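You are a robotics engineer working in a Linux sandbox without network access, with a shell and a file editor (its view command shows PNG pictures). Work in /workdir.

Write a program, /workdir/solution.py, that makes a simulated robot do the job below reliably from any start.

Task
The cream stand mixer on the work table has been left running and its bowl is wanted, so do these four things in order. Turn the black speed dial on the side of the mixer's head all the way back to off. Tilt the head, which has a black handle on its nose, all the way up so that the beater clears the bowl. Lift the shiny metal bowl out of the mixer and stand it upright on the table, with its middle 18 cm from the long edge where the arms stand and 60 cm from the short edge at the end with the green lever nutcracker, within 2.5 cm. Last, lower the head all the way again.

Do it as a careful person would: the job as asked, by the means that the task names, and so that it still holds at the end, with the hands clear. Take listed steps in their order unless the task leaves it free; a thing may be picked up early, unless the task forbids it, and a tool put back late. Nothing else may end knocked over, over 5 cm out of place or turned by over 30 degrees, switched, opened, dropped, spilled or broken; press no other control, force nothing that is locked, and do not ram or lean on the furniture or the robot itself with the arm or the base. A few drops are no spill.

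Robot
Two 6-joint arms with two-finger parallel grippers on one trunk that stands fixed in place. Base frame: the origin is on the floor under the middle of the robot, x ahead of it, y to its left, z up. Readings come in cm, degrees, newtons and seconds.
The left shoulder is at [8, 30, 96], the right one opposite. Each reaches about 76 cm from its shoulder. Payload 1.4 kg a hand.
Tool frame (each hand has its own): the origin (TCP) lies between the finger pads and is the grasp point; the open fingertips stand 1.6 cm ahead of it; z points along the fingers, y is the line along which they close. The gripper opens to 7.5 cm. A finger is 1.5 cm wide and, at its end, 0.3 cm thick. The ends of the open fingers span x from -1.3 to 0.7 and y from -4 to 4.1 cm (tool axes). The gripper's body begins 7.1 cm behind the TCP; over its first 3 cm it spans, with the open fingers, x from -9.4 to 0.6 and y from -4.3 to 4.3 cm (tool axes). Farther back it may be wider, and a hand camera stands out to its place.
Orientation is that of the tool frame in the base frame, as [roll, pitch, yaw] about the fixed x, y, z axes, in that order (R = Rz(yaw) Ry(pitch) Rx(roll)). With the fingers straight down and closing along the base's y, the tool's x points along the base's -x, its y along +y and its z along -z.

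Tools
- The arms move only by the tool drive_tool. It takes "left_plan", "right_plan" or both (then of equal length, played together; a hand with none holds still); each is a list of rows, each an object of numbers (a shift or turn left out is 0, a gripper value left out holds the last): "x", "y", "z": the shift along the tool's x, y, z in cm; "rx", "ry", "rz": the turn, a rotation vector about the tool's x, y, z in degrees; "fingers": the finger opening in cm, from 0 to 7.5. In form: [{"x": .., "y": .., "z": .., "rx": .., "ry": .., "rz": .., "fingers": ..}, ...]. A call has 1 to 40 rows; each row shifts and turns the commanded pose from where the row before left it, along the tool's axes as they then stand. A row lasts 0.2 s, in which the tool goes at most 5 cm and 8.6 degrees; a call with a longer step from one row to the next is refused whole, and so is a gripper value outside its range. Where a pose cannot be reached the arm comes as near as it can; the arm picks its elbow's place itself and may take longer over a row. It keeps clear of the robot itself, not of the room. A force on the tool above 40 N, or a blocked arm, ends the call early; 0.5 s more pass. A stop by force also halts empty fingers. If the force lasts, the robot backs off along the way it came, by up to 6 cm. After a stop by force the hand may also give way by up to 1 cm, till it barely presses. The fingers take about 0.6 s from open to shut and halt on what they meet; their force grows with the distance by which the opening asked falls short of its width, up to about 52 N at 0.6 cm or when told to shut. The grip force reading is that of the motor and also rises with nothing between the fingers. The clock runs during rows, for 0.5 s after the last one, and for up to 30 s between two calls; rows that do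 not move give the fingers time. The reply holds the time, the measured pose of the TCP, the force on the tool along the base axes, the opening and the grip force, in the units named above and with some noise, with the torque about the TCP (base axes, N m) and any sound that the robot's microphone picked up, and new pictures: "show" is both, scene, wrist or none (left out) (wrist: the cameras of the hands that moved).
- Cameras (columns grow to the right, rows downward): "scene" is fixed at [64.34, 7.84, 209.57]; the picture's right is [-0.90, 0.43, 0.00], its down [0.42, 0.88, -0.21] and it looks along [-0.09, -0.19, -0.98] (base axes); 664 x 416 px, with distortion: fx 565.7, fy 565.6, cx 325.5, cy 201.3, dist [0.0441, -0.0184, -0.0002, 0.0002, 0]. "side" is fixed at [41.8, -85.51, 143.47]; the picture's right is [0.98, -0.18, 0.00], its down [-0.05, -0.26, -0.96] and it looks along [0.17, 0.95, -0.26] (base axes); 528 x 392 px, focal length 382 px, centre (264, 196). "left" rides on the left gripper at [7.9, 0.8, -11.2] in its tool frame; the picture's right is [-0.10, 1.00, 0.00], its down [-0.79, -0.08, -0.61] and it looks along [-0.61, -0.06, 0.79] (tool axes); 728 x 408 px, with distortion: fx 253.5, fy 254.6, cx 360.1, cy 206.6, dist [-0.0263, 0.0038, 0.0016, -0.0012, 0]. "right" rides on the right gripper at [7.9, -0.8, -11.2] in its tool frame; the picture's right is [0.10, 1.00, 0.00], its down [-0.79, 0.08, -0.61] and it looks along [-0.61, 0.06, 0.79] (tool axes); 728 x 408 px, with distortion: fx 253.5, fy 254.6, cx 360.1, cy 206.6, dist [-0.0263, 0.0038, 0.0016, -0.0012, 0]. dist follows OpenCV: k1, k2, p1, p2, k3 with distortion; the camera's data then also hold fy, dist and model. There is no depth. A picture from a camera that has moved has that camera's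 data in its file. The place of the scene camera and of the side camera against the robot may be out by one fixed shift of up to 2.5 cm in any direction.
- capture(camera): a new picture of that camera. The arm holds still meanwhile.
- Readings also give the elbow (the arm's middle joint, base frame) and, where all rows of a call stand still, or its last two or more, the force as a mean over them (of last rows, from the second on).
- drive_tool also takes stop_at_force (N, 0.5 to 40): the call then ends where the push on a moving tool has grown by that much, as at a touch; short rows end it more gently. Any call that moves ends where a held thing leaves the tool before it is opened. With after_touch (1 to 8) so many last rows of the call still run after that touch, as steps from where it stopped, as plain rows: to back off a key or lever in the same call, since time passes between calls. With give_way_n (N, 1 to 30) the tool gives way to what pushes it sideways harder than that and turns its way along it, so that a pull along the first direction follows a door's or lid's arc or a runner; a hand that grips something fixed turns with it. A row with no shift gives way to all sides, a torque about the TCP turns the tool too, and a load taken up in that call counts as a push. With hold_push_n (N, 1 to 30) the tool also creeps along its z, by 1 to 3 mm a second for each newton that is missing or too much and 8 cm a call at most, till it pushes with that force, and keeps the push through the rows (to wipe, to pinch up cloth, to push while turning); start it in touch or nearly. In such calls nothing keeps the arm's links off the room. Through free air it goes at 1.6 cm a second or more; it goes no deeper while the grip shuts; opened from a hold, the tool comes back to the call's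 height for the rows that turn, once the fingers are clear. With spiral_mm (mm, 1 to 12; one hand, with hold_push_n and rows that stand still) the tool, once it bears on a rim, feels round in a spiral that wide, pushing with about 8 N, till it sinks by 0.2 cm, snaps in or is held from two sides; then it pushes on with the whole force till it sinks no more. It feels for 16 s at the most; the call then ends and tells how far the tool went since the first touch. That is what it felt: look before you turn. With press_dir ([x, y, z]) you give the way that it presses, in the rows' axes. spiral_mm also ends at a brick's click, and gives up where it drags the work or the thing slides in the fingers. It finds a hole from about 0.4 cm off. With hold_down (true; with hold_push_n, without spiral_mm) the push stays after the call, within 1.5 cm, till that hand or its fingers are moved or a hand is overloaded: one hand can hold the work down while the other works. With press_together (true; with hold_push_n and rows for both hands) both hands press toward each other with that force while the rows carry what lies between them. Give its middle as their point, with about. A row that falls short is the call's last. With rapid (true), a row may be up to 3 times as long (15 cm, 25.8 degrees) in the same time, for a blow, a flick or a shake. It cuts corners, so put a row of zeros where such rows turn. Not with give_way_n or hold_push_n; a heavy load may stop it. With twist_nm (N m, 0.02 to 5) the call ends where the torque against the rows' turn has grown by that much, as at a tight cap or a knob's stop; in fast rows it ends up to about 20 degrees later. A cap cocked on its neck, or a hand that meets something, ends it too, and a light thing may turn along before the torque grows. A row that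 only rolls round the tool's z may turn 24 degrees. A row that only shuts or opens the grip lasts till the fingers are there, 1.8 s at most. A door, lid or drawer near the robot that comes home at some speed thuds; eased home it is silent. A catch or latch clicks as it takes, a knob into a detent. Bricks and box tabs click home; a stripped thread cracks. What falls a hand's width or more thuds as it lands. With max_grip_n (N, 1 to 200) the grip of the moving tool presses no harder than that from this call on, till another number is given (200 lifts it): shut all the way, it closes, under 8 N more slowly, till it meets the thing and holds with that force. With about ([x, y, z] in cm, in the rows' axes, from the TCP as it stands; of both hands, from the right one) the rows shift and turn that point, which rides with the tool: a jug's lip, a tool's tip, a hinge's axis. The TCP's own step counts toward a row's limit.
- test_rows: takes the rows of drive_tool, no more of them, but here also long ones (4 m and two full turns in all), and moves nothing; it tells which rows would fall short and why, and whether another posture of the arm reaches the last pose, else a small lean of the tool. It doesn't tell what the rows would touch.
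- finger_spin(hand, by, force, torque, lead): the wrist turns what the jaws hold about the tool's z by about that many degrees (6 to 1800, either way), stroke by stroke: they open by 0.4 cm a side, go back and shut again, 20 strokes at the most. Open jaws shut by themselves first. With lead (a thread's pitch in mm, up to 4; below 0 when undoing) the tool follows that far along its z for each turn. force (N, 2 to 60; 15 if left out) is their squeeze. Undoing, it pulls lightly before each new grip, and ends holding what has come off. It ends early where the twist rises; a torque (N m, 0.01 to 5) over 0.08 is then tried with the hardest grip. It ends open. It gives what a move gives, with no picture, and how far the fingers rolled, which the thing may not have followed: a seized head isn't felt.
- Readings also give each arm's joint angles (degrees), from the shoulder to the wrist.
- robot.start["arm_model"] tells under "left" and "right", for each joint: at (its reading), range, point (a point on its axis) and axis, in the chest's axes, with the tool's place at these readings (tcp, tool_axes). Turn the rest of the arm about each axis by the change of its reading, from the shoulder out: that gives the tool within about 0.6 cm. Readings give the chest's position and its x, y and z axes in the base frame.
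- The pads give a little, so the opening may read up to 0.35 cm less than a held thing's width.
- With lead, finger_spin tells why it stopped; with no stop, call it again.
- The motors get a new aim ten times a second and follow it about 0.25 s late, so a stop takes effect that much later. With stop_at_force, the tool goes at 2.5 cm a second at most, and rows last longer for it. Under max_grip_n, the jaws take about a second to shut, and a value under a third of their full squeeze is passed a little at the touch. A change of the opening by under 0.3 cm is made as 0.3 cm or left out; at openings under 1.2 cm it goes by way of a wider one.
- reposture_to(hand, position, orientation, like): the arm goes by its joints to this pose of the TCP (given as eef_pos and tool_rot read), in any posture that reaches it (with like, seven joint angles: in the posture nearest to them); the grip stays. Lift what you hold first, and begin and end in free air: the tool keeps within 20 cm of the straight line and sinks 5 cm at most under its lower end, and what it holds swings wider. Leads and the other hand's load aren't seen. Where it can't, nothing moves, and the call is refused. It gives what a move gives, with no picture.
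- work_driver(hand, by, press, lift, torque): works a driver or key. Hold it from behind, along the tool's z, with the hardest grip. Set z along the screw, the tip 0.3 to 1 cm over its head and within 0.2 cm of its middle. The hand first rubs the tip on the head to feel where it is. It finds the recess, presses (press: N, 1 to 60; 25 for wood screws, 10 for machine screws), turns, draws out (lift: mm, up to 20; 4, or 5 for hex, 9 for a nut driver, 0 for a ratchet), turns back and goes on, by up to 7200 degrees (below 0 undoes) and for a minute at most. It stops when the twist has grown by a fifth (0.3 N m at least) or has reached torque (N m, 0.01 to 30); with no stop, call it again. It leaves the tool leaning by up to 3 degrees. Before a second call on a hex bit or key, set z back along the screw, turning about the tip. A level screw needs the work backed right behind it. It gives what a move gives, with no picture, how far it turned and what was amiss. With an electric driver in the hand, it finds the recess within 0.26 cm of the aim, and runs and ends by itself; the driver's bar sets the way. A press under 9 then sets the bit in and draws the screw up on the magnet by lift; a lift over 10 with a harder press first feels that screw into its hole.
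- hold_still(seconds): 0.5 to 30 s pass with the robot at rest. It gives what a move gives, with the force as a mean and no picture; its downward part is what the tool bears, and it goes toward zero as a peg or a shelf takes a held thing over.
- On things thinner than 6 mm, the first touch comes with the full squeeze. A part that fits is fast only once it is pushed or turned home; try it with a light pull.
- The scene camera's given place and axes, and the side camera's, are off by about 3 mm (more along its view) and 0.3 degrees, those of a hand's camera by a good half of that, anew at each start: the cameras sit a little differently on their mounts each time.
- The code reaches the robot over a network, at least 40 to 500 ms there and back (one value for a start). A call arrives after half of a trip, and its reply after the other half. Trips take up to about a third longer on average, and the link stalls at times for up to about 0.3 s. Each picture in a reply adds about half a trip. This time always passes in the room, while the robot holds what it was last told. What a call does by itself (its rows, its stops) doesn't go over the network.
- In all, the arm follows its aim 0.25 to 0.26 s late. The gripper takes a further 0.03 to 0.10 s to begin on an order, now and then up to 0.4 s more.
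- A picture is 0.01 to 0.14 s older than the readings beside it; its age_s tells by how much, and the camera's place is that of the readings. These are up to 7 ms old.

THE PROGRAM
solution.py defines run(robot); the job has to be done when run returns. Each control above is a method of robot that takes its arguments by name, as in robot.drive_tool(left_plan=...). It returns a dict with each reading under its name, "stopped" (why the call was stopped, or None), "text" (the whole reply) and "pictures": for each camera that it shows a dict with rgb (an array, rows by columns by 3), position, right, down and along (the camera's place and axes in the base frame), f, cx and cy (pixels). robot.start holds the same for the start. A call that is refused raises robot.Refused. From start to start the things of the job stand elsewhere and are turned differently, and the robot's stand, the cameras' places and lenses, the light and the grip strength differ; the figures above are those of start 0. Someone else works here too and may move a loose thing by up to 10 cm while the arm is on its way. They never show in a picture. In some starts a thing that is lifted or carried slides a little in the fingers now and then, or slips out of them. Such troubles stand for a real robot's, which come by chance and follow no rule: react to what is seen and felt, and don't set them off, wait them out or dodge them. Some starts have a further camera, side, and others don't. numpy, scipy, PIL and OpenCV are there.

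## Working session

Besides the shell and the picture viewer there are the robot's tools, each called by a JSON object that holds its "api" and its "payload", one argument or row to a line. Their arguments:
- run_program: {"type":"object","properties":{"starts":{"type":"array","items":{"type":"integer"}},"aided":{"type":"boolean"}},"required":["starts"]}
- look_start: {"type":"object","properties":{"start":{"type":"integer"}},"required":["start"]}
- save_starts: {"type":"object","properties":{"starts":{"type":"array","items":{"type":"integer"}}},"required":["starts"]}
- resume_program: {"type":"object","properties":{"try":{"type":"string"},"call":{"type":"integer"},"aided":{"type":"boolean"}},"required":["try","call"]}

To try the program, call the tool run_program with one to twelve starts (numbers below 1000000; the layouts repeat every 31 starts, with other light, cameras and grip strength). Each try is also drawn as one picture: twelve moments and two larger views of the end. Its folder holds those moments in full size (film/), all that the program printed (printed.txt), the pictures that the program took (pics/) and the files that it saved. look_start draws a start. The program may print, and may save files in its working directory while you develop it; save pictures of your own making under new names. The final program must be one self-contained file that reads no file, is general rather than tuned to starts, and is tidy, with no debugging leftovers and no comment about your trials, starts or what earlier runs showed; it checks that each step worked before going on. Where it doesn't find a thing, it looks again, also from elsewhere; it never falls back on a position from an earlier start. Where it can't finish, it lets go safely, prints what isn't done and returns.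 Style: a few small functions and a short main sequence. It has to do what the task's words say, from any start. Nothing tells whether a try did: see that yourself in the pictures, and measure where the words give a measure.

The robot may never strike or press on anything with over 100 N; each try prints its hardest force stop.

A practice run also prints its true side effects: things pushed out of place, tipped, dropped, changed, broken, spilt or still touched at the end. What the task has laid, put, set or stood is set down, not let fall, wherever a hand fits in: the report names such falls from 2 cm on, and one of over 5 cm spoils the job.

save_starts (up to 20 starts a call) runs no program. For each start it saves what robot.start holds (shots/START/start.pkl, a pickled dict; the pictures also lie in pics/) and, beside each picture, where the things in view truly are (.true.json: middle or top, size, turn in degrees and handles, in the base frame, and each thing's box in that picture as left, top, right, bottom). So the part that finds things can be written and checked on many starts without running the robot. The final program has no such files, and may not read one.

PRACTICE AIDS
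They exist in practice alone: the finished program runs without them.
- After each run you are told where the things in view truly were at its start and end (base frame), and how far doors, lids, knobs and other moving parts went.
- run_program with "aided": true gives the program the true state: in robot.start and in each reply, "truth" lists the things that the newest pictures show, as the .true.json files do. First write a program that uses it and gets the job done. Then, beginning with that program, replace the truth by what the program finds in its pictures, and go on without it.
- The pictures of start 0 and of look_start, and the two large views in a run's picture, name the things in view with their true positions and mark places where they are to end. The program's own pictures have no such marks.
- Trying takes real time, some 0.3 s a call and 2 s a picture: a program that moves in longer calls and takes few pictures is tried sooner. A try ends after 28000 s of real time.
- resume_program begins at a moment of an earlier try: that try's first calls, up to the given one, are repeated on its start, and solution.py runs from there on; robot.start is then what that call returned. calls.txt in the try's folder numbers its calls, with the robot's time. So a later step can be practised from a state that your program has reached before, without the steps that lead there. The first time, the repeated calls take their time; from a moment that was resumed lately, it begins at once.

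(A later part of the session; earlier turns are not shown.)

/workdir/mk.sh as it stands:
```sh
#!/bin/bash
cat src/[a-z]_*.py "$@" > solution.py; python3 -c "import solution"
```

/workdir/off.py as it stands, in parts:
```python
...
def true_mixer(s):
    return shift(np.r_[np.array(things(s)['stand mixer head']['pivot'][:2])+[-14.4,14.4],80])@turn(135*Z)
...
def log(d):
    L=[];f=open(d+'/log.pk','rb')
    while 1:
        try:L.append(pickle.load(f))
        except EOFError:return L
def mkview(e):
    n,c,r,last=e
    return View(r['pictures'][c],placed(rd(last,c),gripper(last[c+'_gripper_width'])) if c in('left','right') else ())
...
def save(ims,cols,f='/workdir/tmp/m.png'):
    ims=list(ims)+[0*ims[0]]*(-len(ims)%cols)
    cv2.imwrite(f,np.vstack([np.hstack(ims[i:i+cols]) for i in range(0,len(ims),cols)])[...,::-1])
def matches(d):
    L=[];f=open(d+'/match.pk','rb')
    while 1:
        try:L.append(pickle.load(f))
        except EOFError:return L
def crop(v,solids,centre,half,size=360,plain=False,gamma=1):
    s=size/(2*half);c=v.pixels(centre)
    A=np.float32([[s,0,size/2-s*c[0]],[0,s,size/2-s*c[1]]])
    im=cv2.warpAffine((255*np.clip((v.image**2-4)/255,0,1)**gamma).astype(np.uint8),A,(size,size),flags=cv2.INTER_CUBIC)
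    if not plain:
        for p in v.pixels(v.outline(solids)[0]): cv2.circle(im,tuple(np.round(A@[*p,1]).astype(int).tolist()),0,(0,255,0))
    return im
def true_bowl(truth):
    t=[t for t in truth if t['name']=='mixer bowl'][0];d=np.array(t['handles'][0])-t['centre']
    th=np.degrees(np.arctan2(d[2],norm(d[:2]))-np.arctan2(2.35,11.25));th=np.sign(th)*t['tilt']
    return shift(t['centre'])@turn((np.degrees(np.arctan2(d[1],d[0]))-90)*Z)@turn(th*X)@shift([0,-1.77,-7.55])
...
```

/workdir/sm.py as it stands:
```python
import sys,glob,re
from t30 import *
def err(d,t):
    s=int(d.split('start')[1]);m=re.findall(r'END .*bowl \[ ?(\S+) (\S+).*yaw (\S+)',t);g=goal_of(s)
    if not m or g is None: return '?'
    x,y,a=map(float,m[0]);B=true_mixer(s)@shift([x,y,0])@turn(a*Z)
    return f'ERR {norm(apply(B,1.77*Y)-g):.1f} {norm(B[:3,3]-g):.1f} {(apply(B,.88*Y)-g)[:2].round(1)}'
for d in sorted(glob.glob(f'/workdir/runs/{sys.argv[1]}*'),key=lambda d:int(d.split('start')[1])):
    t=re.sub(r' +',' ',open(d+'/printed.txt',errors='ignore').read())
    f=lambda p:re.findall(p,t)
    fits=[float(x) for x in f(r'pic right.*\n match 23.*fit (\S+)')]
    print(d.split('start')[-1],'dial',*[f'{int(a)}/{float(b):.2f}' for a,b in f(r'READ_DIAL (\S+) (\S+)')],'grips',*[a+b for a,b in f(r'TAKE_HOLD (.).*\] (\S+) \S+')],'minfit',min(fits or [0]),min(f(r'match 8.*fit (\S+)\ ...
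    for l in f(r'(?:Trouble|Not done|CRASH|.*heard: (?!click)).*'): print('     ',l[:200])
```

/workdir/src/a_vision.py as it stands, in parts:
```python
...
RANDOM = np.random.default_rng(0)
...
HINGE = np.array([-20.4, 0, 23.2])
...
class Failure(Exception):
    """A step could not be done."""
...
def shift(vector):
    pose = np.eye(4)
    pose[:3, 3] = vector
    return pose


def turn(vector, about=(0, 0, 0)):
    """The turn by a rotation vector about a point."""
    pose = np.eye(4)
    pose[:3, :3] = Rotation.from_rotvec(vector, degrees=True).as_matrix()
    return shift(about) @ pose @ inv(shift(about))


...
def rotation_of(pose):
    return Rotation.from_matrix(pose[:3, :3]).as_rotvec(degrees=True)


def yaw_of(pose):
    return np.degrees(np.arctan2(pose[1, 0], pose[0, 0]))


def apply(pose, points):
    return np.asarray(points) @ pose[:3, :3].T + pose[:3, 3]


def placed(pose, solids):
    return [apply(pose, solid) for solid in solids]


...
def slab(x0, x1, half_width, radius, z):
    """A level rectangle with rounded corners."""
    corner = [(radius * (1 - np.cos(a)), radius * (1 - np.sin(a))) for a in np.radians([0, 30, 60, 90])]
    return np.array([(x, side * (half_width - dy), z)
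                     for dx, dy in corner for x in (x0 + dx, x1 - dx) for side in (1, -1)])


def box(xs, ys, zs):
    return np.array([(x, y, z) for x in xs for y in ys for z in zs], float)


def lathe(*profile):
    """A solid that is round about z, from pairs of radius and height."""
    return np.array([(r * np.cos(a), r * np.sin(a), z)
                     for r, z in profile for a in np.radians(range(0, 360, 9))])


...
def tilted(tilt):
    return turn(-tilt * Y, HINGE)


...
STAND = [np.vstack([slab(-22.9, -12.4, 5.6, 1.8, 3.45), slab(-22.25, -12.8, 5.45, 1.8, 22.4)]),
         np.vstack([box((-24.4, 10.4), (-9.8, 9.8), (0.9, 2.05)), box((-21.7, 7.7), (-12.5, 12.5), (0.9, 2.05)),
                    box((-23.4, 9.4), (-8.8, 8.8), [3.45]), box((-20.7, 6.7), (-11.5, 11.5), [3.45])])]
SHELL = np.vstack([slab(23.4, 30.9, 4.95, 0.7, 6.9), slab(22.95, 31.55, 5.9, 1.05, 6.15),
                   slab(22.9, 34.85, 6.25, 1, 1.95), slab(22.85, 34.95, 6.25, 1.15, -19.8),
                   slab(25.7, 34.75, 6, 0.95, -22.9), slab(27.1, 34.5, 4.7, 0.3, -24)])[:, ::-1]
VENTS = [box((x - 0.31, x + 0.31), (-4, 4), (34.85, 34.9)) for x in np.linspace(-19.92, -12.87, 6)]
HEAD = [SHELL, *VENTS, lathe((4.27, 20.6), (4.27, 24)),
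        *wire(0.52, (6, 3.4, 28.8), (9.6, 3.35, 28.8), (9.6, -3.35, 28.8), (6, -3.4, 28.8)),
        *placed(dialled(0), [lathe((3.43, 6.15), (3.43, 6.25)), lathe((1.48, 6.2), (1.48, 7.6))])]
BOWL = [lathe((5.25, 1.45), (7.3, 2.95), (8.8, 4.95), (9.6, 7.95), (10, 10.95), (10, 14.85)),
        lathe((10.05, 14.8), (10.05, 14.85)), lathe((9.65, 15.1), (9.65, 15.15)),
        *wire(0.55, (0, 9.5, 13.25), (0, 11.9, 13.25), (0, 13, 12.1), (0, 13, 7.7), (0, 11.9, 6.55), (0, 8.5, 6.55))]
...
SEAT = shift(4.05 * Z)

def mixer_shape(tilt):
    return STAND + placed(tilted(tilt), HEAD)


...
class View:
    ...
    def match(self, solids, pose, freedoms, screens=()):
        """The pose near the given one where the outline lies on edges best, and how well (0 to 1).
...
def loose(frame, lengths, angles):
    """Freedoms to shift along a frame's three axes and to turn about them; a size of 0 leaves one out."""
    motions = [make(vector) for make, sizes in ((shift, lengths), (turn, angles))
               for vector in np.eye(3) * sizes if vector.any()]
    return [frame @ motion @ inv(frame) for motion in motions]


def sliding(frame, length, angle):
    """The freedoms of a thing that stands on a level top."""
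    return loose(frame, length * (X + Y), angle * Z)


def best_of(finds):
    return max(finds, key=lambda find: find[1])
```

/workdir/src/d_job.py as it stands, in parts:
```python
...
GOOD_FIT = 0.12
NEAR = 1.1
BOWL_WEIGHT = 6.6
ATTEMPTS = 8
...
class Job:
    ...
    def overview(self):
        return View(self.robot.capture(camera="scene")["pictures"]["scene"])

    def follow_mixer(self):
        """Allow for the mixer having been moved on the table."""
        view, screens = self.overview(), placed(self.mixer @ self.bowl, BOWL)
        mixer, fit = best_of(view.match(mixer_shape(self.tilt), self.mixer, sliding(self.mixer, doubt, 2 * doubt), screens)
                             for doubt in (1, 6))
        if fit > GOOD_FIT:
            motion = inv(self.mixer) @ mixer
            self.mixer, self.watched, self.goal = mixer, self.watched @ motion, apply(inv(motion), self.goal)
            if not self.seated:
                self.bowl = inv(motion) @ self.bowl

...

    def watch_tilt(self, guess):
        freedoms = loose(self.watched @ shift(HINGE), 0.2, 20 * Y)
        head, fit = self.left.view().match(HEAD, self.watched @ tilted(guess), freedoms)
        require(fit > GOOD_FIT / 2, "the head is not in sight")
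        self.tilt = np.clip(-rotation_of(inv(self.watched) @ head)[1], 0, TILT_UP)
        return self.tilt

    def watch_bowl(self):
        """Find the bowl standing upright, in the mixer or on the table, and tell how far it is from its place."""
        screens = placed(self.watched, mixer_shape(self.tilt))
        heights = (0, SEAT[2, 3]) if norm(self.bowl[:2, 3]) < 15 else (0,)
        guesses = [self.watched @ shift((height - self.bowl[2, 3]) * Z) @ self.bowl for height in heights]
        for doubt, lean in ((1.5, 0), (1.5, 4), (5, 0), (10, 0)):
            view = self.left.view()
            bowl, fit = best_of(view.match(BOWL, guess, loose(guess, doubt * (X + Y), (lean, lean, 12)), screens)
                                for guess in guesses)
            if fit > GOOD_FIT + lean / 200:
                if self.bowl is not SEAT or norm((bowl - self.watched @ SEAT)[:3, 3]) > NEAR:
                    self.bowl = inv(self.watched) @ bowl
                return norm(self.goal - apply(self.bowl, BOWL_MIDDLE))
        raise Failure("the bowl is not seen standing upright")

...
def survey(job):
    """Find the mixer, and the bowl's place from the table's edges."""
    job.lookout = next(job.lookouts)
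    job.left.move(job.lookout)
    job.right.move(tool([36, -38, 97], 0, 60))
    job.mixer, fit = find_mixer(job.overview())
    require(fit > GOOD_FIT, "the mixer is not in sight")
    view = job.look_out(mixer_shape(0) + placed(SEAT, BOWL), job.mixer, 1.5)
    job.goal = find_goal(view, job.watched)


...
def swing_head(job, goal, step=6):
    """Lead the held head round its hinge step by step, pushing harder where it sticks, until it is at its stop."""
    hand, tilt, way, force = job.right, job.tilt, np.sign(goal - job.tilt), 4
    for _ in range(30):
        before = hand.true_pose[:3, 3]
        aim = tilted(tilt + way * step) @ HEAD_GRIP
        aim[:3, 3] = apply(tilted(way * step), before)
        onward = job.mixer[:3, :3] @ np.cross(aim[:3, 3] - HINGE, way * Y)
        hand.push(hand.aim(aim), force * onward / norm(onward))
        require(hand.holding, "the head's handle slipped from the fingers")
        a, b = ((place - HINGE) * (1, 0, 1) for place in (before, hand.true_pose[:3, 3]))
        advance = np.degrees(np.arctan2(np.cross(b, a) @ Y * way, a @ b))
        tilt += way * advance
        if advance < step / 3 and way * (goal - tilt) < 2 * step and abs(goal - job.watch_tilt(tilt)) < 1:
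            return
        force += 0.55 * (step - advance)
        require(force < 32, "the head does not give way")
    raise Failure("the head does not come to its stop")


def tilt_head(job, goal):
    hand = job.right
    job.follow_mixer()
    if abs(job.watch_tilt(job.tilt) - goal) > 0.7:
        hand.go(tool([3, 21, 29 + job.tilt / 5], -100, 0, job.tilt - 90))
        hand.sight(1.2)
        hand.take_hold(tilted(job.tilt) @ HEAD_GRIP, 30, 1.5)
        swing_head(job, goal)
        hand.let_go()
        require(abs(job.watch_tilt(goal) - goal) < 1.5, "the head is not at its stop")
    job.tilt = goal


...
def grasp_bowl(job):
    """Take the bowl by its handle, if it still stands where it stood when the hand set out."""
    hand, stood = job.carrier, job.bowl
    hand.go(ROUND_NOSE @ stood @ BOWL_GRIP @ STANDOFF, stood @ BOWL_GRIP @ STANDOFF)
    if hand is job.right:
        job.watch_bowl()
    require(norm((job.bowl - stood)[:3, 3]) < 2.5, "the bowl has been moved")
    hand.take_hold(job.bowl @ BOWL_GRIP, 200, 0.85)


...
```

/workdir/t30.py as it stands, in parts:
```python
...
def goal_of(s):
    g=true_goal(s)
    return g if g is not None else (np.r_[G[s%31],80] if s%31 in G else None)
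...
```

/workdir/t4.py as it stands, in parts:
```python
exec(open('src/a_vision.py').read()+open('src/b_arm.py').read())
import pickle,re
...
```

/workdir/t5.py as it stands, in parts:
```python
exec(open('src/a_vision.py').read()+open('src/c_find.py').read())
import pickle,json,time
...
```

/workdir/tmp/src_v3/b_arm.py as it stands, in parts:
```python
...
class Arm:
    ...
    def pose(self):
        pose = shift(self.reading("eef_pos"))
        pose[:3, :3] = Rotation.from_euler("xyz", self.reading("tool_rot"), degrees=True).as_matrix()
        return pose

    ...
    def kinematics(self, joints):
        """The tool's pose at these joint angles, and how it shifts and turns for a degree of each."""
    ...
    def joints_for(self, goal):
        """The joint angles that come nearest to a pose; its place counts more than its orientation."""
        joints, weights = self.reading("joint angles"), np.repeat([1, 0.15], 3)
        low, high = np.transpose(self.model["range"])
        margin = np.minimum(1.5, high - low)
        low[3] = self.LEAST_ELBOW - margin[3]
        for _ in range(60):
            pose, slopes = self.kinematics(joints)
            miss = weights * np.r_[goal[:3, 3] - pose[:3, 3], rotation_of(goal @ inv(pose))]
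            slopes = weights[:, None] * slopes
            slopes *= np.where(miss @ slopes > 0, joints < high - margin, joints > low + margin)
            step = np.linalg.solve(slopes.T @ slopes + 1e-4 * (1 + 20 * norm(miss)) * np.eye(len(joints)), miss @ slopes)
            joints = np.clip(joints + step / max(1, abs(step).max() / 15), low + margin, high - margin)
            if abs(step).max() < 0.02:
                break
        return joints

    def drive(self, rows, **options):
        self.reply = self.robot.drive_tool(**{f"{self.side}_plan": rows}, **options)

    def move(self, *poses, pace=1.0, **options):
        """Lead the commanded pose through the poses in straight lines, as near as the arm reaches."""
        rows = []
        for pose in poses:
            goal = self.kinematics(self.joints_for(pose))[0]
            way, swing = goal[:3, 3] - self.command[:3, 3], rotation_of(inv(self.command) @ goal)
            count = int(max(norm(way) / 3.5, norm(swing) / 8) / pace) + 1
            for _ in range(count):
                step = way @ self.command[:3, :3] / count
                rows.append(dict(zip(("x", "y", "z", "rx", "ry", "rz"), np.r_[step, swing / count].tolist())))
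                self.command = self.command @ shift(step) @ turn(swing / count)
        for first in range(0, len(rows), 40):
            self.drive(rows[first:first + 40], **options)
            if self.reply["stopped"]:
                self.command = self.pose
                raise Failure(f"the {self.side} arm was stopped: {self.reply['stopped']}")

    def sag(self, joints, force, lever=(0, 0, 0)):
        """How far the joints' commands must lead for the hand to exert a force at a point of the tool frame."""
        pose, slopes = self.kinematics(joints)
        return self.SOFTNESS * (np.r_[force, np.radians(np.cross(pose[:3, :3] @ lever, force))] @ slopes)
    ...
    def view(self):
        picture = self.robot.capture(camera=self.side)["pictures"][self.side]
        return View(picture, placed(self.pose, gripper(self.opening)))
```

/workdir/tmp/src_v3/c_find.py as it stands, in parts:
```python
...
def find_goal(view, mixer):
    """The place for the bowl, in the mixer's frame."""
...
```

View /workdir/tmp/m.png

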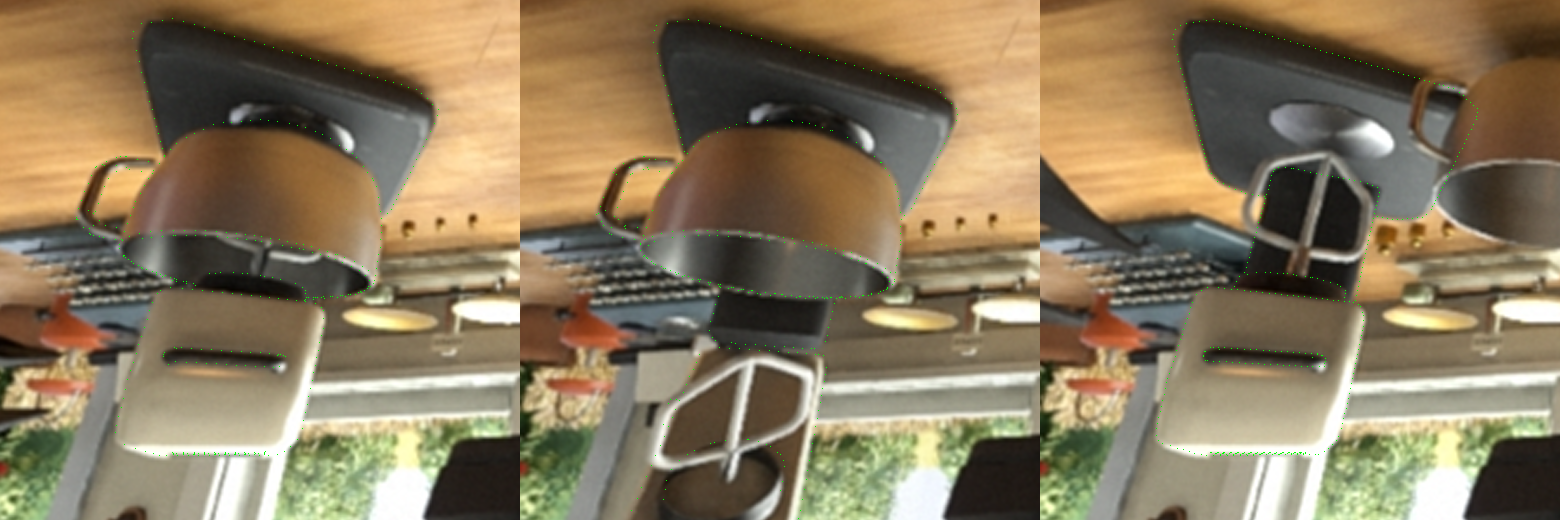

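```bash
cd /workdir && cat > t35.py <<'E'
from t30 import *
H=[h for h in HEAD if not any(h is v for v in VENTS)]
def one(d):
    s=int(d.split('start')[1]);g=goal_of(s);M=true_mixer(s)
    if g is None: g=np.array([65,20,80])
    lg={e[0]:e for e in log(d)};ms=matches(d);v=mkview(lg[ms[1][0]]);m0=ms[0][5];guess=shift((80-m0[2,3])*Z)@m0
    out=[]
    for sz in (1.5,0.15):
        W,fit=best_of(v.match(STAND+H+placed(SEAT,BOWL),guess,loose(shift(v.pose[:3,3]),(1.5,1.5,sz),3)) for _ in range(2))
        out+=[*(apply(M,find_goal(v,W))-g)[:2],fit]
    T=[]
    for m in [m for m in ms if len(m[1])==13][:7]:
        t=[t for t in lg[m[0]][2]['truth'] if t['name']=='stand mixer head'][0]['now']
        W2=W@shift([*RANDOM.normal(0,.25,2),0])
        h,f=mkview(lg[m[0]]).match(H,W2@tilted(t+RANDOM.normal(0,4)),loose(W2@shift(HINGE),.2*(X+Y),20*Y))
        T.append((t,-rotation_of(inv(W2)@h)[1]-t,f))
    m=[m for m in ms if len(m[1]) in(7,8)][0];gs=W@SEAT
    b,f=mkview(lg[m[0]]).match(BOWL,gs,sliding(gs,1.5,12),placed(W,STAND+placed(tilted(50),H)))
    return s,np.r_[out,(inv(gs)@b)[:2,3]],np.array(T)
if __name__=='__main__':
    R=Pool(2).map(one,sorted(glob.glob('runs/02[67]_*')))
    for s,o,T in R: print(s,o,T[:,1].round(1),T[:,2].min().round(2))
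    b=np.array([r[1] for r in R]);print(b.mean(0),b.std(0))
E
export OMP_NUM_THREADS=1 OPENBLAS_NUM_THREADS=1; time python3 t35.py
```

```text
25 [-0.18 -0.03  0.26  0.2   0.19  0.26 -0.22  0.1 ] [ 0.   5.6  0.1  0.2 -0.   0.1] 0.13
28 [-0.13 -0.3   0.22  0.04  0.09  0.23 -1.02  0.12] [ -0.  -21.2   1.1   1.2  -0.    0.    0.1] 0.16
29 [-0.01 -0.33  0.27 -0.11 -0.13  0.27 -0.07  0.04] [-0.   6.4  6.2  6.5 -0.  -0. ] 0.21
30 [ 0.3   0.28  0.25  0.3  -0.1   0.25 -0.28  0.04] [-0.   5.6  0.4  0.5 -0.1  0.1] 0.16
31 [-0.08 -0.12  0.24 -0.1  -0.12  0.24 -1.47  0.42] [-0.1  1.9  1.1  0.9 -0.1  0. ] 0.2
32 [ 0.36  0.07  0.23  0.36  0.27  0.23  0.07 -0.53] [-0.   1.4  0.9  1.  -0.1 -0.1] 0.18
34 [ 0.27  0.08  0.25  0.24  0.08  0.25 -0.63 -0.03] [ 0.1  0.7  0.5  0.8 -0.1 -0. ] 0.23
35 [ 0.37 -0.02  0.25  0.4  -0.02  0.24 -0.76  0.03] [ 0.1  1.2  0.7  0.6 -0.1 -0.1] 0.21
37 [ 0.23  0.28  0.27  0.38  0.08  0.26 -0.9  -0.07] [-0.2  1.5  0.6  0.9 -0.1 -0.1] 0.22
38 [ 0.36 -0.01  0.25  0.32  0.18  0.24 -0.28 -0.02] [ 0.1  1.1  1.2  1.3 -0.   0.1] 0.17
40 [ 0.06  0.1   0.22  0.07  0.1   0.22 -1.49  0.23] [ 0.   0.7  1.1  1.8 -0.1 -0. ] 0.18
41 [ 0.03 -0.65  0.27 -0.05 -0.25  0.27 -0.17  0.07] [ 0.   0.1 -0.2 -0.2 -0.1  0.1] 0.2
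42 [ 0.48 -0.01  0.24  0.5   0.01  0.24 -1.29  0.13] [ 0.1  7.2  1.2  1.5 -0.1  0.1  0.1] 0.15
43 [-0.16 -0.23  0.28 -0.11 -0.    0.28 -0.23  0.05] [ 0.   0.1 -0.   0.1 -0.1 -0.1] 0.21
44 [-0.06 -0.01  0.26 -0.07 -0.41  0.27 -0.46  0.  ] [-0.   1.7  0.4  0.2 -0.  -0. ] 0.21
45 [ 0.32 -0.    0.22 -0.04 -0.2   0.23 -1.2   0.08] [-0.2  1.2  1.6  1.6 -0.1  0.1] 0.15
46 [ 0.23 -0.12  0.25  0.36 -0.32  0.24 -0.48  0.04] [-0.1  1.   0.8  0.8  0.  -0.1] 0.18
47 [ 0.38 -0.11  0.26  0.31 -0.11  0.27 -0.16  0.03] [ 0.   7.4  0.5  1.2 -0.1 -0. ] 0.13
48 [-0.09 -0.31  0.23 -0.05 -0.31  0.23 -1.25  0.08] [-0.1  1.6  1.2  1.2 -0.   0. ] 0.1
49 [-0.09 -0.11  0.26 -0.07 -0.32  0.26 -0.45  0.01] [-0.   0.1  0.2 -0.  -0.1 -0.1] 0.22
52 [ 0.18 -0.01  0.25  0.15 -0.2   0.25 -0.68  0.08] [-0.1  0.8  0.6  0.7 -0.2 -0.2] 0.21
58 [ 0.32 -0.3   0.25  0.25 -0.3   0.25 -0.37  0.05] [-0.   0.8  0.8  0.8 -0.1  0.1] 0.24
67 [ 0.27 -0.02  0.25  0.28  0.17  0.25 -0.17  0.02] [ 0.   0.7  6.5 -0.5 -0.  -0.   0.2] 0.15
70 [ 0.34 -0.32  0.24  0.17 -0.33  0.23 -0.64  0.02] [ 0.   0.9  0.8  0.8 -0.1 -0.1] 0.19
[ 0.15 -0.09  0.25  0.16 -0.08  0.25 -0.61  0.04] [0.2  0.2  0.01 0.19 0.19 0.02 0.46 0.15]
real	3m26.483s
user	6m16.630s
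sys	0m24.998s
```

```bash
cd /workdir && python3 - <<'E'
from off import *
H=[h for h in HEAD if not any(h is v for v in VENTS)]
ims=[]
for d in ('runs/026_start29','runs/027_start48','runs/026_start28'):
    lg={e[0]:e for e in log(d)};ms=matches(d);W=ms[1][5]
    for m in [m for m in ms if len(m[1])==13][1:3]:
        ims.append(crop(mkview(lg[m[0]]),placed(W@tilted(50),H),apply(W@tilted(50),[0,0,26]),70,440))
save(ims[::2]+ims[1::2],3)
E
```

```text
(no output)
```

View /workdir/tmp/m.png

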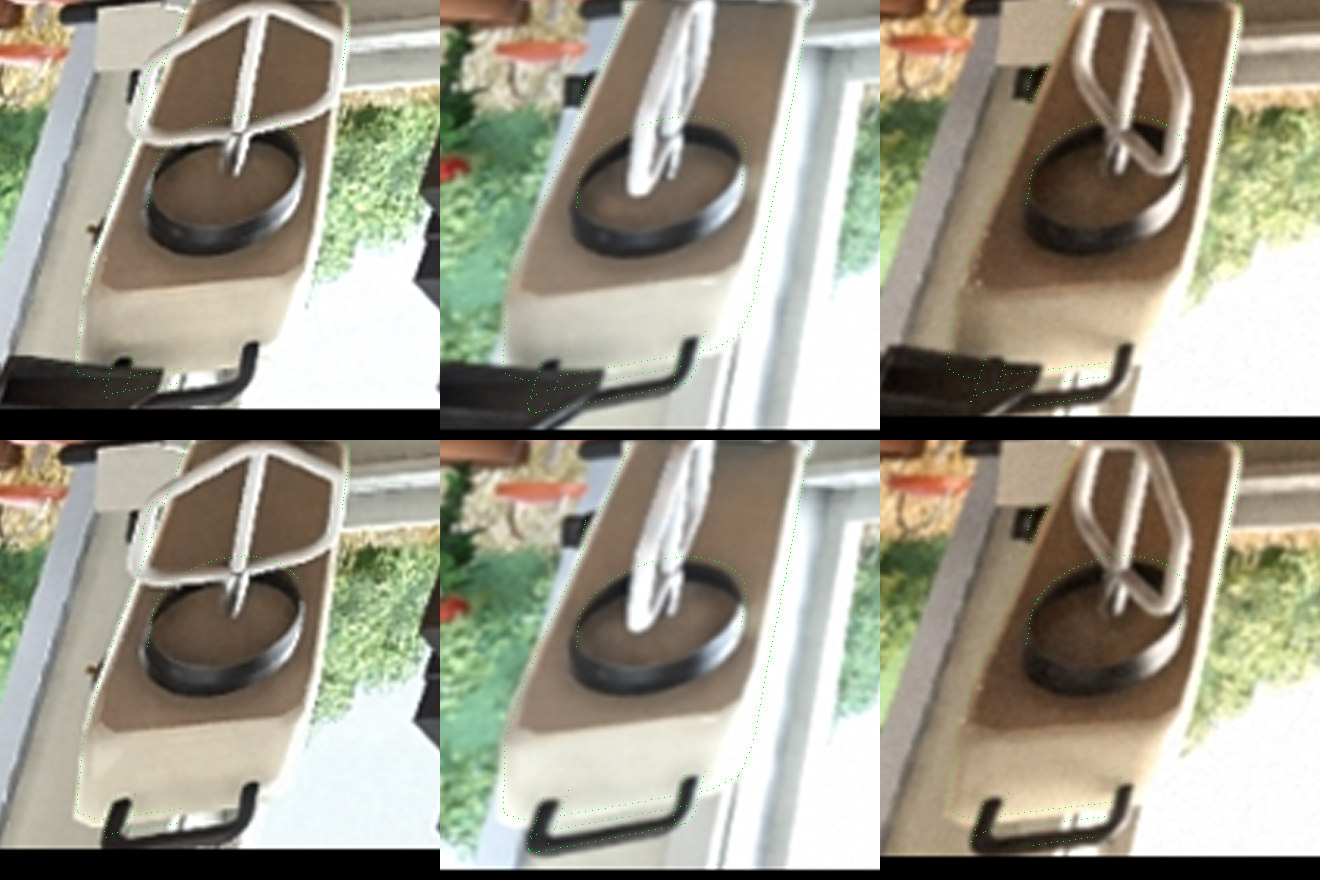

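```bash
cd /workdir && cat > t36.py <<'E'
from t30 import *
H0=[HEAD[0],*HEAD[8:]]
def hub(z,r=4.27): return [lathe((r,z+.05),(r,24)),lathe((r,z),(r,z+.05))]
V=[H0+hub(20.9),H0+hub(21.2),H0+hub(21.45)]
def one(d):
    s=int(d.split('start')[1])
    lg={e[0]:e for e in log(d)};ms=matches(d);v=mkview(lg[ms[1][0]]);m0=ms[0][5];guess=shift((80-m0[2,3])*Z)@m0
    W,fit=best_of(v.match(STAND+V[1]+placed(SEAT,BOWL),guess,loose(shift(v.pose[:3,3]),(1.5,1.5,.15),3)) for _ in range(2))
    T=[]
    for m in [m for m in ms if len(m[1])==13][1:5]:
        t=[t for t in lg[m[0]][2]['truth'] if t['name']=='stand mixer head'][0]['now'];v=mkview(lg[m[0]])
        W2=W@shift([*RANDOM.normal(0,.25,2),0]);g=W2@tilted(t+RANDOM.normal(0,4));T.append([])
        for H in V:
            h,f=v.match(H,g,loose(W2@shift(HINGE),.2*(X+Y),10*Y))
            T[-1].append((-rotation_of(inv(W2)@h)[1]-t,f))
    return np.array(T)
if __name__=='__main__':
    R=np.array(Pool(2).map(one,sorted(glob.glob('runs/02[67]_*'))))
    for i in range(len(V)): print(i,'err',R[:,:,i,0].mean(0),R[:,:,i,0].min(0),R[:,:,i,0].max(0),'fit',R[:,:,i,1].mean(0),R[:,:,i,1].min(0))
E
export OMP_NUM_THREADS=1 OPENBLAS_NUM_THREADS=1; time python3 t36.py
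```

```text
0 err [ 2.75  2.01  2.14 -0.01] [-0.37 -0.1  -0.23 -0.23] [6.68 6.55 6.95 0.21] fit [0.18 0.2  0.2  0.23] [0.13 0.14 0.15 0.18]
1 err [ 2.77  1.93  1.79 -0.  ] [-0.87 -0.41 -0.49 -0.19] [6.25 6.1  6.09 0.15] fit [0.18 0.19 0.19 0.21] [0.11 0.14 0.14 0.15]
2 err [2.57 1.63 1.16 0.34] [-1.61 -1.24 -1.62 -0.18] [5.68 5.57 5.53 2.18] fit [0.17 0.18 0.18 0.2 ] [0.11 0.13 0.12 0.15]
real	3m1.980s
user	5m31.969s
sys	0m19.724s
```

```bash
cd /workdir && python3 - <<'E'
s=open('t36.py').read()
s=s.replace("V=[H0+hub(20.9),H0+hub(21.2),H0+hub(21.45)]","U=[slab(22.95,23,5.7,.01,x)[:,::-1] for x in (6.2,-12)]\nV=[H0+hub(20.55)[:1],H0+hub(20.9)[:1],H0+hub(20.9)[:1]+[box((-12,6.1),(-5.8,5.8),(22.75,22.8))],HEAD[8:11]+hub(20.9)[:1]]")
s=s.replace("normal(0,4)","normal(0,2)").replace("10*Y))","10*Y),placed(g,[SHELL]) if H is V[3] else ())").replace("R[:,:,i,0].mean(0),","(abs(R[:,:,i,0])>2.5).sum(0),")
open('t36.py','w').write(s)
E
export OMP_NUM_THREADS=1 OPENBLAS_NUM_THREADS=1; time python3 t36.py
```

```text
0 err [5 1 1 0] [-0.02 -0.14 -0.19 -0.27] [7.26 6.66 6.66 0.16] fit [0.19 0.21 0.21 0.24] [0.12 0.15 0.15 0.18]
1 err [5 2 4 0] [-1.4  -0.18 -0.06 -0.29] [6.49 6.06 5.88 0.13] fit [0.19 0.21 0.21 0.25] [0.11 0.15 0.15 0.17]
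2 err [0 0 0 0] [-0.59  0.55  0.59 -0.19] [2.38 1.98 2.19 0.2 ] fit [0.19 0.21 0.21 0.25] [0.14 0.17 0.16 0.17]
3 err [1 0 0 0] [-21.43  -0.56  -0.92  -0.18] [2.48 1.37 1.6  1.98] fit [0.18 0.27 0.26 0.19] [0.   0.23 0.22 0.08]
real	3m50.629s
user	7m4.357s
sys	0m23.794s
```

```bash
cd /workdir && python3 - <<'E'
def sub(p,*prs):
    s=open(p).read()
    for a,b in prs:
        assert s.count(a)==1,(p,a)
        s=s.replace(a,b)
    open(p,'w').write(s)
sub('src/a_vision.py',
("HEAD = [SHELL, *VENTS, lathe((4.27, 20.6), (4.27, 24)),","UNDERSIDE = box((-12, 6.1), (-5.8, 5.8), (22.75, 22.8))\nHEAD = [SHELL, lathe((4.27, 20.8), (4.27, 24)),"),
('''def mixer_shape(tilt):
    return STAND + placed(tilted(tilt), HEAD)''','''def mixer_shape(tilt, details=()):
    return STAND + placed(tilted(tilt), [*HEAD, *details])'''))
sub('src/c_find.py',("mixer_shape(0)","mixer_shape(0, VENTS)"))
sub('src/b_arm.py',("np.minimum(1.5, high - low)","np.minimum(3.5, high - low)"),
('''    def drive(self, rows, **options):
        self.reply = self.robot.drive_tool(**{f"{self.side}_plan": rows}, **options)

    def move(self, *poses, pace=1.0, **options):
        """Lead the commanded pose through the poses in straight lines, as near as the arm reaches."""
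        rows = []
        for pose in poses:
            goal = self.kinematics(self.joints_for(pose))[0]
            way, swing = goal[:3, 3] - self.command[:3, 3], rotation_of(inv(self.command) @ goal)
            count = int(max(norm(way) / 3.5, norm(swing) / 8) / pace) + 1
            for _ in range(count):
                step = way @ self.command[:3, :3] / count
                rows.append(dict(zip(("x", "y", "z", "rx", "ry", "rz"), np.r_[step, swing / count].tolist())))
                self.command = self.command @ shift(step) @ turn(swing / count)
        for first in range(0, len(rows), 40):
            self.drive(rows[first:first + 40], **options)
            if self.reply["stopped"]:
                self.command = self.pose
                raise Failure(f"the {self.side} arm was stopped: {self.reply['stopped']}")
''','''    def drive(self, rows, **options):
        self.reply = self.robot.drive_tool(**{f"{self.side}_plan": rows}, **options)

    def move(self, *poses, pace=1.0):
        """Lead the commanded pose through the poses in straight lines, as near as the arm reaches."""
        rows, lead = [], inv(self.pose) @ self.command
        for pose in poses:
            goal = self.kinematics(self.joints_for(pose))[0]
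            way, swing = goal[:3, 3] - self.command[:3, 3], rotation_of(inv(self.command) @ goal)
            count = int(max(norm(way) / 3.5, norm(swing) / 8) / pace) + 1
            for _ in range(count):
                step = way @ self.command[:3, :3] / count
                rows.append(dict(zip(("x", "y", "z", "rx", "ry", "rz"), np.r_[step, swing / count].tolist())))
                self.command = self.command @ shift(step) @ turn(swing / count)
        for first in range(0, len(rows), 40):
            self.drive(rows[first:first + 40])
            if self.reply["stopped"]:
                self.command = self.pose
                raise Failure(f"the {self.side} arm was stopped: {self.reply['stopped']}")
            if "out of reach" in self.reply["text"]:
                self.command = self.pose @ lead
                return
'''))
sub('src/d_job.py',
('''        view, screens = self.overview(), placed(self.mixer @ self.bowl, BOWL)
        mixer, fit = best_of(view.match(mixer_shape(self.tilt), self.mixer, sliding(self.mixer, doubt, 2 * doubt), screens)
                             for doubt in (1, 6))
''','''        view, shape, screens = self.overview(), mixer_shape(self.tilt, VENTS), placed(self.mixer @ self.bowl, BOWL)
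        mixer, fit = best_of(view.match(shape, self.mixer, sliding(self.mixer, doubt, 2 * doubt), screens)
                             for doubt in (1, 6))
'''),
('''loose(self.watched @ shift(HINGE), 0.2, 20 * Y)
        head, fit = self.left.view().match(HEAD, ''','''loose(self.watched @ shift(HINGE), 0.2 * (X + Y), 12 * Y)
        head, fit = self.left.view().match([*HEAD, UNDERSIDE], '''),
("[:3, 3]) > NEAR:\n                    self.bowl","[:3, 3]) > MOVED:\n                    self.bowl"),
("[:3, 3]) < 2.5, \"the bowl has","[:3, 3]) < MOVED, \"the bowl has"),
("NEAR = 1.1\n","NEAR = 1.1  # this near to its place, the bowl is left alone\nMOVED = 2.5  # this far from where it was last seen, it has been moved\n"),
('''    hand, tilt, way, force = job.right, job.tilt, np.sign(goal - job.tilt), 4''','''    hand, way, force = job.right, np.sign(goal - job.tilt), 4'''),
("aim = tilted(tilt + way * step)","aim = tilted(job.tilt + way * step)"),
("        tilt += way * advance\n","        job.tilt += way * advance\n"),
("way * (goal - tilt) < 2 * step and abs(goal - job.watch_tilt(tilt)) < 1","way * (goal - job.tilt) < 2 * step and abs(goal - job.watch_tilt()) < 1"),
("    def watch_tilt(self, guess):","    def watch_tilt(self):"),("self.watched @ tilted(guess)","self.watched @ tilted(self.tilt)"),
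("job.watch_tilt(job.tilt)","job.watch_tilt()"),("job.watch_tilt(goal)","job.watch_tilt()"),
)
s=open('sm.py').read().replace("match 23","match 17");open('sm.py','w').write(s)
s=open('t30.py').read().replace("(1,3,7,","(13,27,1,3,7,");open('t30.py','w').write(s)
E
./mk.sh src/dbg.py; ./pr2.sh 027_start44 | sed -n '/Done: tilt/,/Done: stand/p' | grep -av "^ m" | grep -av "w 5\.[45]" | grep -av "pic right" | cut -c1-125 | sed -n 7,28p
```

```text
 [75] r 137 at [57.5 -22.8 93.2] err [-0.7 -0. -1.5] [0 2 0] F [-1 1 0] w 0.82 
TAKE_HOLD right [-0.21 -0.13 -0.07] [0. -0. -1.] 0.82 52.9
 [76] r 139 at [57. -22.9 95.3] err [-1.9 -0.5 -7.1] [-1 13 -2] F [6 0 -6] w 0.82 
 [77] r 140 at [58.6 -18.5 97.8] err [-1.1 -0.4 -3.7] [-1 6 -1] F [-2 0 -4] w 1.09 
 [78] r 142 at [55.9 -22.4 94.6] err [0.2 0.9 1.4] [0 -3 2] F [3 2 2] w 0.96 
 [79] pic left bowl [1.5 0.3 4.] yaw -1.0 tilt 2
DRAW_UPRIGHT [-1. 0. 4.] -6 bowl [1.5 0.3 4.] yaw -1.0 tilt 2
Trouble: the bowl slid in the fingers
 [80] r 144 at [55.9 -22.3 94.6] err [-0. 0.1 0.] [0 0 0] F [4 1 -1] w 0.96 
 [86] pic scene bowl [1.6 -0. 4.] yaw -1.0 tilt 0
 [87] pic left bowl [1.6 -0. 4.] yaw -1.0 tilt 0
WATCH_BOWL [-0.2 -0.1 4.] -9.3 miss 35.8
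 [89] pic left bowl [1.6 -0. 4.] yaw -1.0 tilt 0
WATCH_BOWL [-0.2 -0. 4.] -8.8 miss 35.9
 [101] r 180 at [56. -21.4 92.7] err [-0.4 -0.2 -1.4] [0 2 0] F [1 -1 0] w 0.79 
TAKE_HOLD right [0.26 0.32 0.] [-1. 0. 0.] 0.79 52.1
 [102] r 183 at [55.9 -21.9 94.9] err [-2. -0.6 -7.4] [-1 14 -2] F [1 2 -6] w 0.79 
 [103] r 184 at [56.2 -17.2 94.4] err [-2.7 -0.9 -7.1] [-2 14 -1] F [-6 -1 -5] w 0.79 
 [104] r 186 at [56. -12.6 94.5] err [-2.8 -1. -7.4] [-4 14 -1] F [-6 -2 -6] w 0.79 
 [105] r 187 at [56.2 -8.2 94.4] err [-2.5 -1.2 -7.7] [-5 14 -1] F [-11 -3 -7] w 0.79 
 [106] r 189 at [56.1 -3.8 94.5] err [-2.3 -1.5 -7.6] [-6 13 -1] F [-7 -3 -7] w 0.79 
 [107] r 190 at [55.6 -2.6 91.7] err [-2.4 -1.6 -7.3] [-6 13 -1] F [1 -1 -2] w 0.79 
```

```bash
cd /workdir && cat > ed.py <<'E'
def sub(p,*prs):
    s=open(p).read()
    for a,b in prs:
        assert s.count(a)==1,(p,a)
        s=s.replace(a,b)
    open(p,'w').write(s)
E
python3 - <<'E'
from ed import sub
sub('src/d_job.py',
('''    hand, way, force = job.right, np.sign(goal - job.tilt), 4''','''    hand, tilt, way, force = job.right, job.tilt, np.sign(goal - job.tilt), 4'''),
("aim = tilted(job.tilt + way * step)","aim = tilted(tilt + way * step)"),
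("        job.tilt += way * advance\n","        job.tilt = tilt = tilt + way * advance\n"),
("way * (goal - job.tilt) < 2","way * (goal - tilt) < 2"))
E
cat > t37.py <<'E'
from t30 import *
def one(d):
    s=int(d.split('start')[1]);M=true_mixer(s)
    lg={e[0]:e for e in log(d)};ms=matches(d);v=mkview(lg[ms[1][0]]);m0=ms[0][5];guess=shift((80-m0[2,3])*Z)@m0
    W,fit=best_of(v.match(mixer_shape(0)+placed(SEAT,BOWL),guess,loose(shift(v.pose[:3,3]),(1.5,1.5,.15),3)) for _ in range(2))
    ge=apply(M,find_goal(v,W))-goal_of(s)
    T=[];bm=[m for m in ms if len(m[1]) in(7,8)]
    for m in (bm[0],bm[-2]):
        B=inv(M)@true_bowl(lg[m[0]][2]['truth']);v=mkview(lg[m[0]]);g=W@B@shift([*RANDOM.normal(0,.7,2),0]);T.append([])
        for sz in (0,.1,.25):
            b,f=v.match(BOWL,g,loose(g,(1.5,1.5,sz),12*Z),placed(W,mixer_shape(50)))
            T[-1].append([*(M@inv(W)@b-M@B)[:3,3]-ge*(m is not bm[0]),yaw_of(inv(W@B)@b),f])
    return np.array(T)
if __name__=='__main__':
    R=np.array(Pool(2).map(one,sorted(glob.glob('runs/02[67]_*'))))
    for j in (0,1):
      for i in range(3): print(j,i,R[:,j,i].mean(0),R[:,j,i].std(0),abs(R[:,j,i]).max(0),R[:,j,i,4].min())
E
export OMP_NUM_THREADS=1 OPENBLAS_NUM_THREADS=1; time python3 t37.py
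```

```text
0 0 [ 0.5  -0.6  -0.   -1.62  0.2 ] [0.3  0.39 0.   2.34 0.02] [0.99 1.47 0.   8.54 0.25] 0.17105494353051276
0 1 [ 0.4  -0.46  0.05 -1.84  0.21] [0.35 0.44 0.04 3.66 0.02] [ 1.04  1.3   0.12 16.09  0.26] 0.17398900959657454
0 2 [ 0.35 -0.43  0.08 -1.18  0.21] [0.47 0.66 0.11 2.92 0.02] [ 1.27  2.12  0.24 10.23  0.26] 0.17610000069396436
1 0 [ 0.03  0.03 -0.    0.02  0.25] [0.19 0.25 0.   0.81 0.04] [0.37 0.61 0.   2.23 0.32] 0.16593960313125694
1 1 [ 0.19 -0.08 -0.11  0.23  0.25] [0.19 0.22 0.05 0.78 0.05] [0.45 0.49 0.18 2.   0.32] 0.16326349017430505
1 2 [ 0.33 -0.17 -0.2   0.39  0.26] [0.21 0.22 0.12 0.96 0.05] [0.62 0.56 0.35 2.79 0.32] 0.16653785778022526
real	2m59.215s
user	5m16.662s
sys	0m30.144s
```

```bash
cd /workdir && ./mk.sh src/dbg.py
```

```text
(no output)
```

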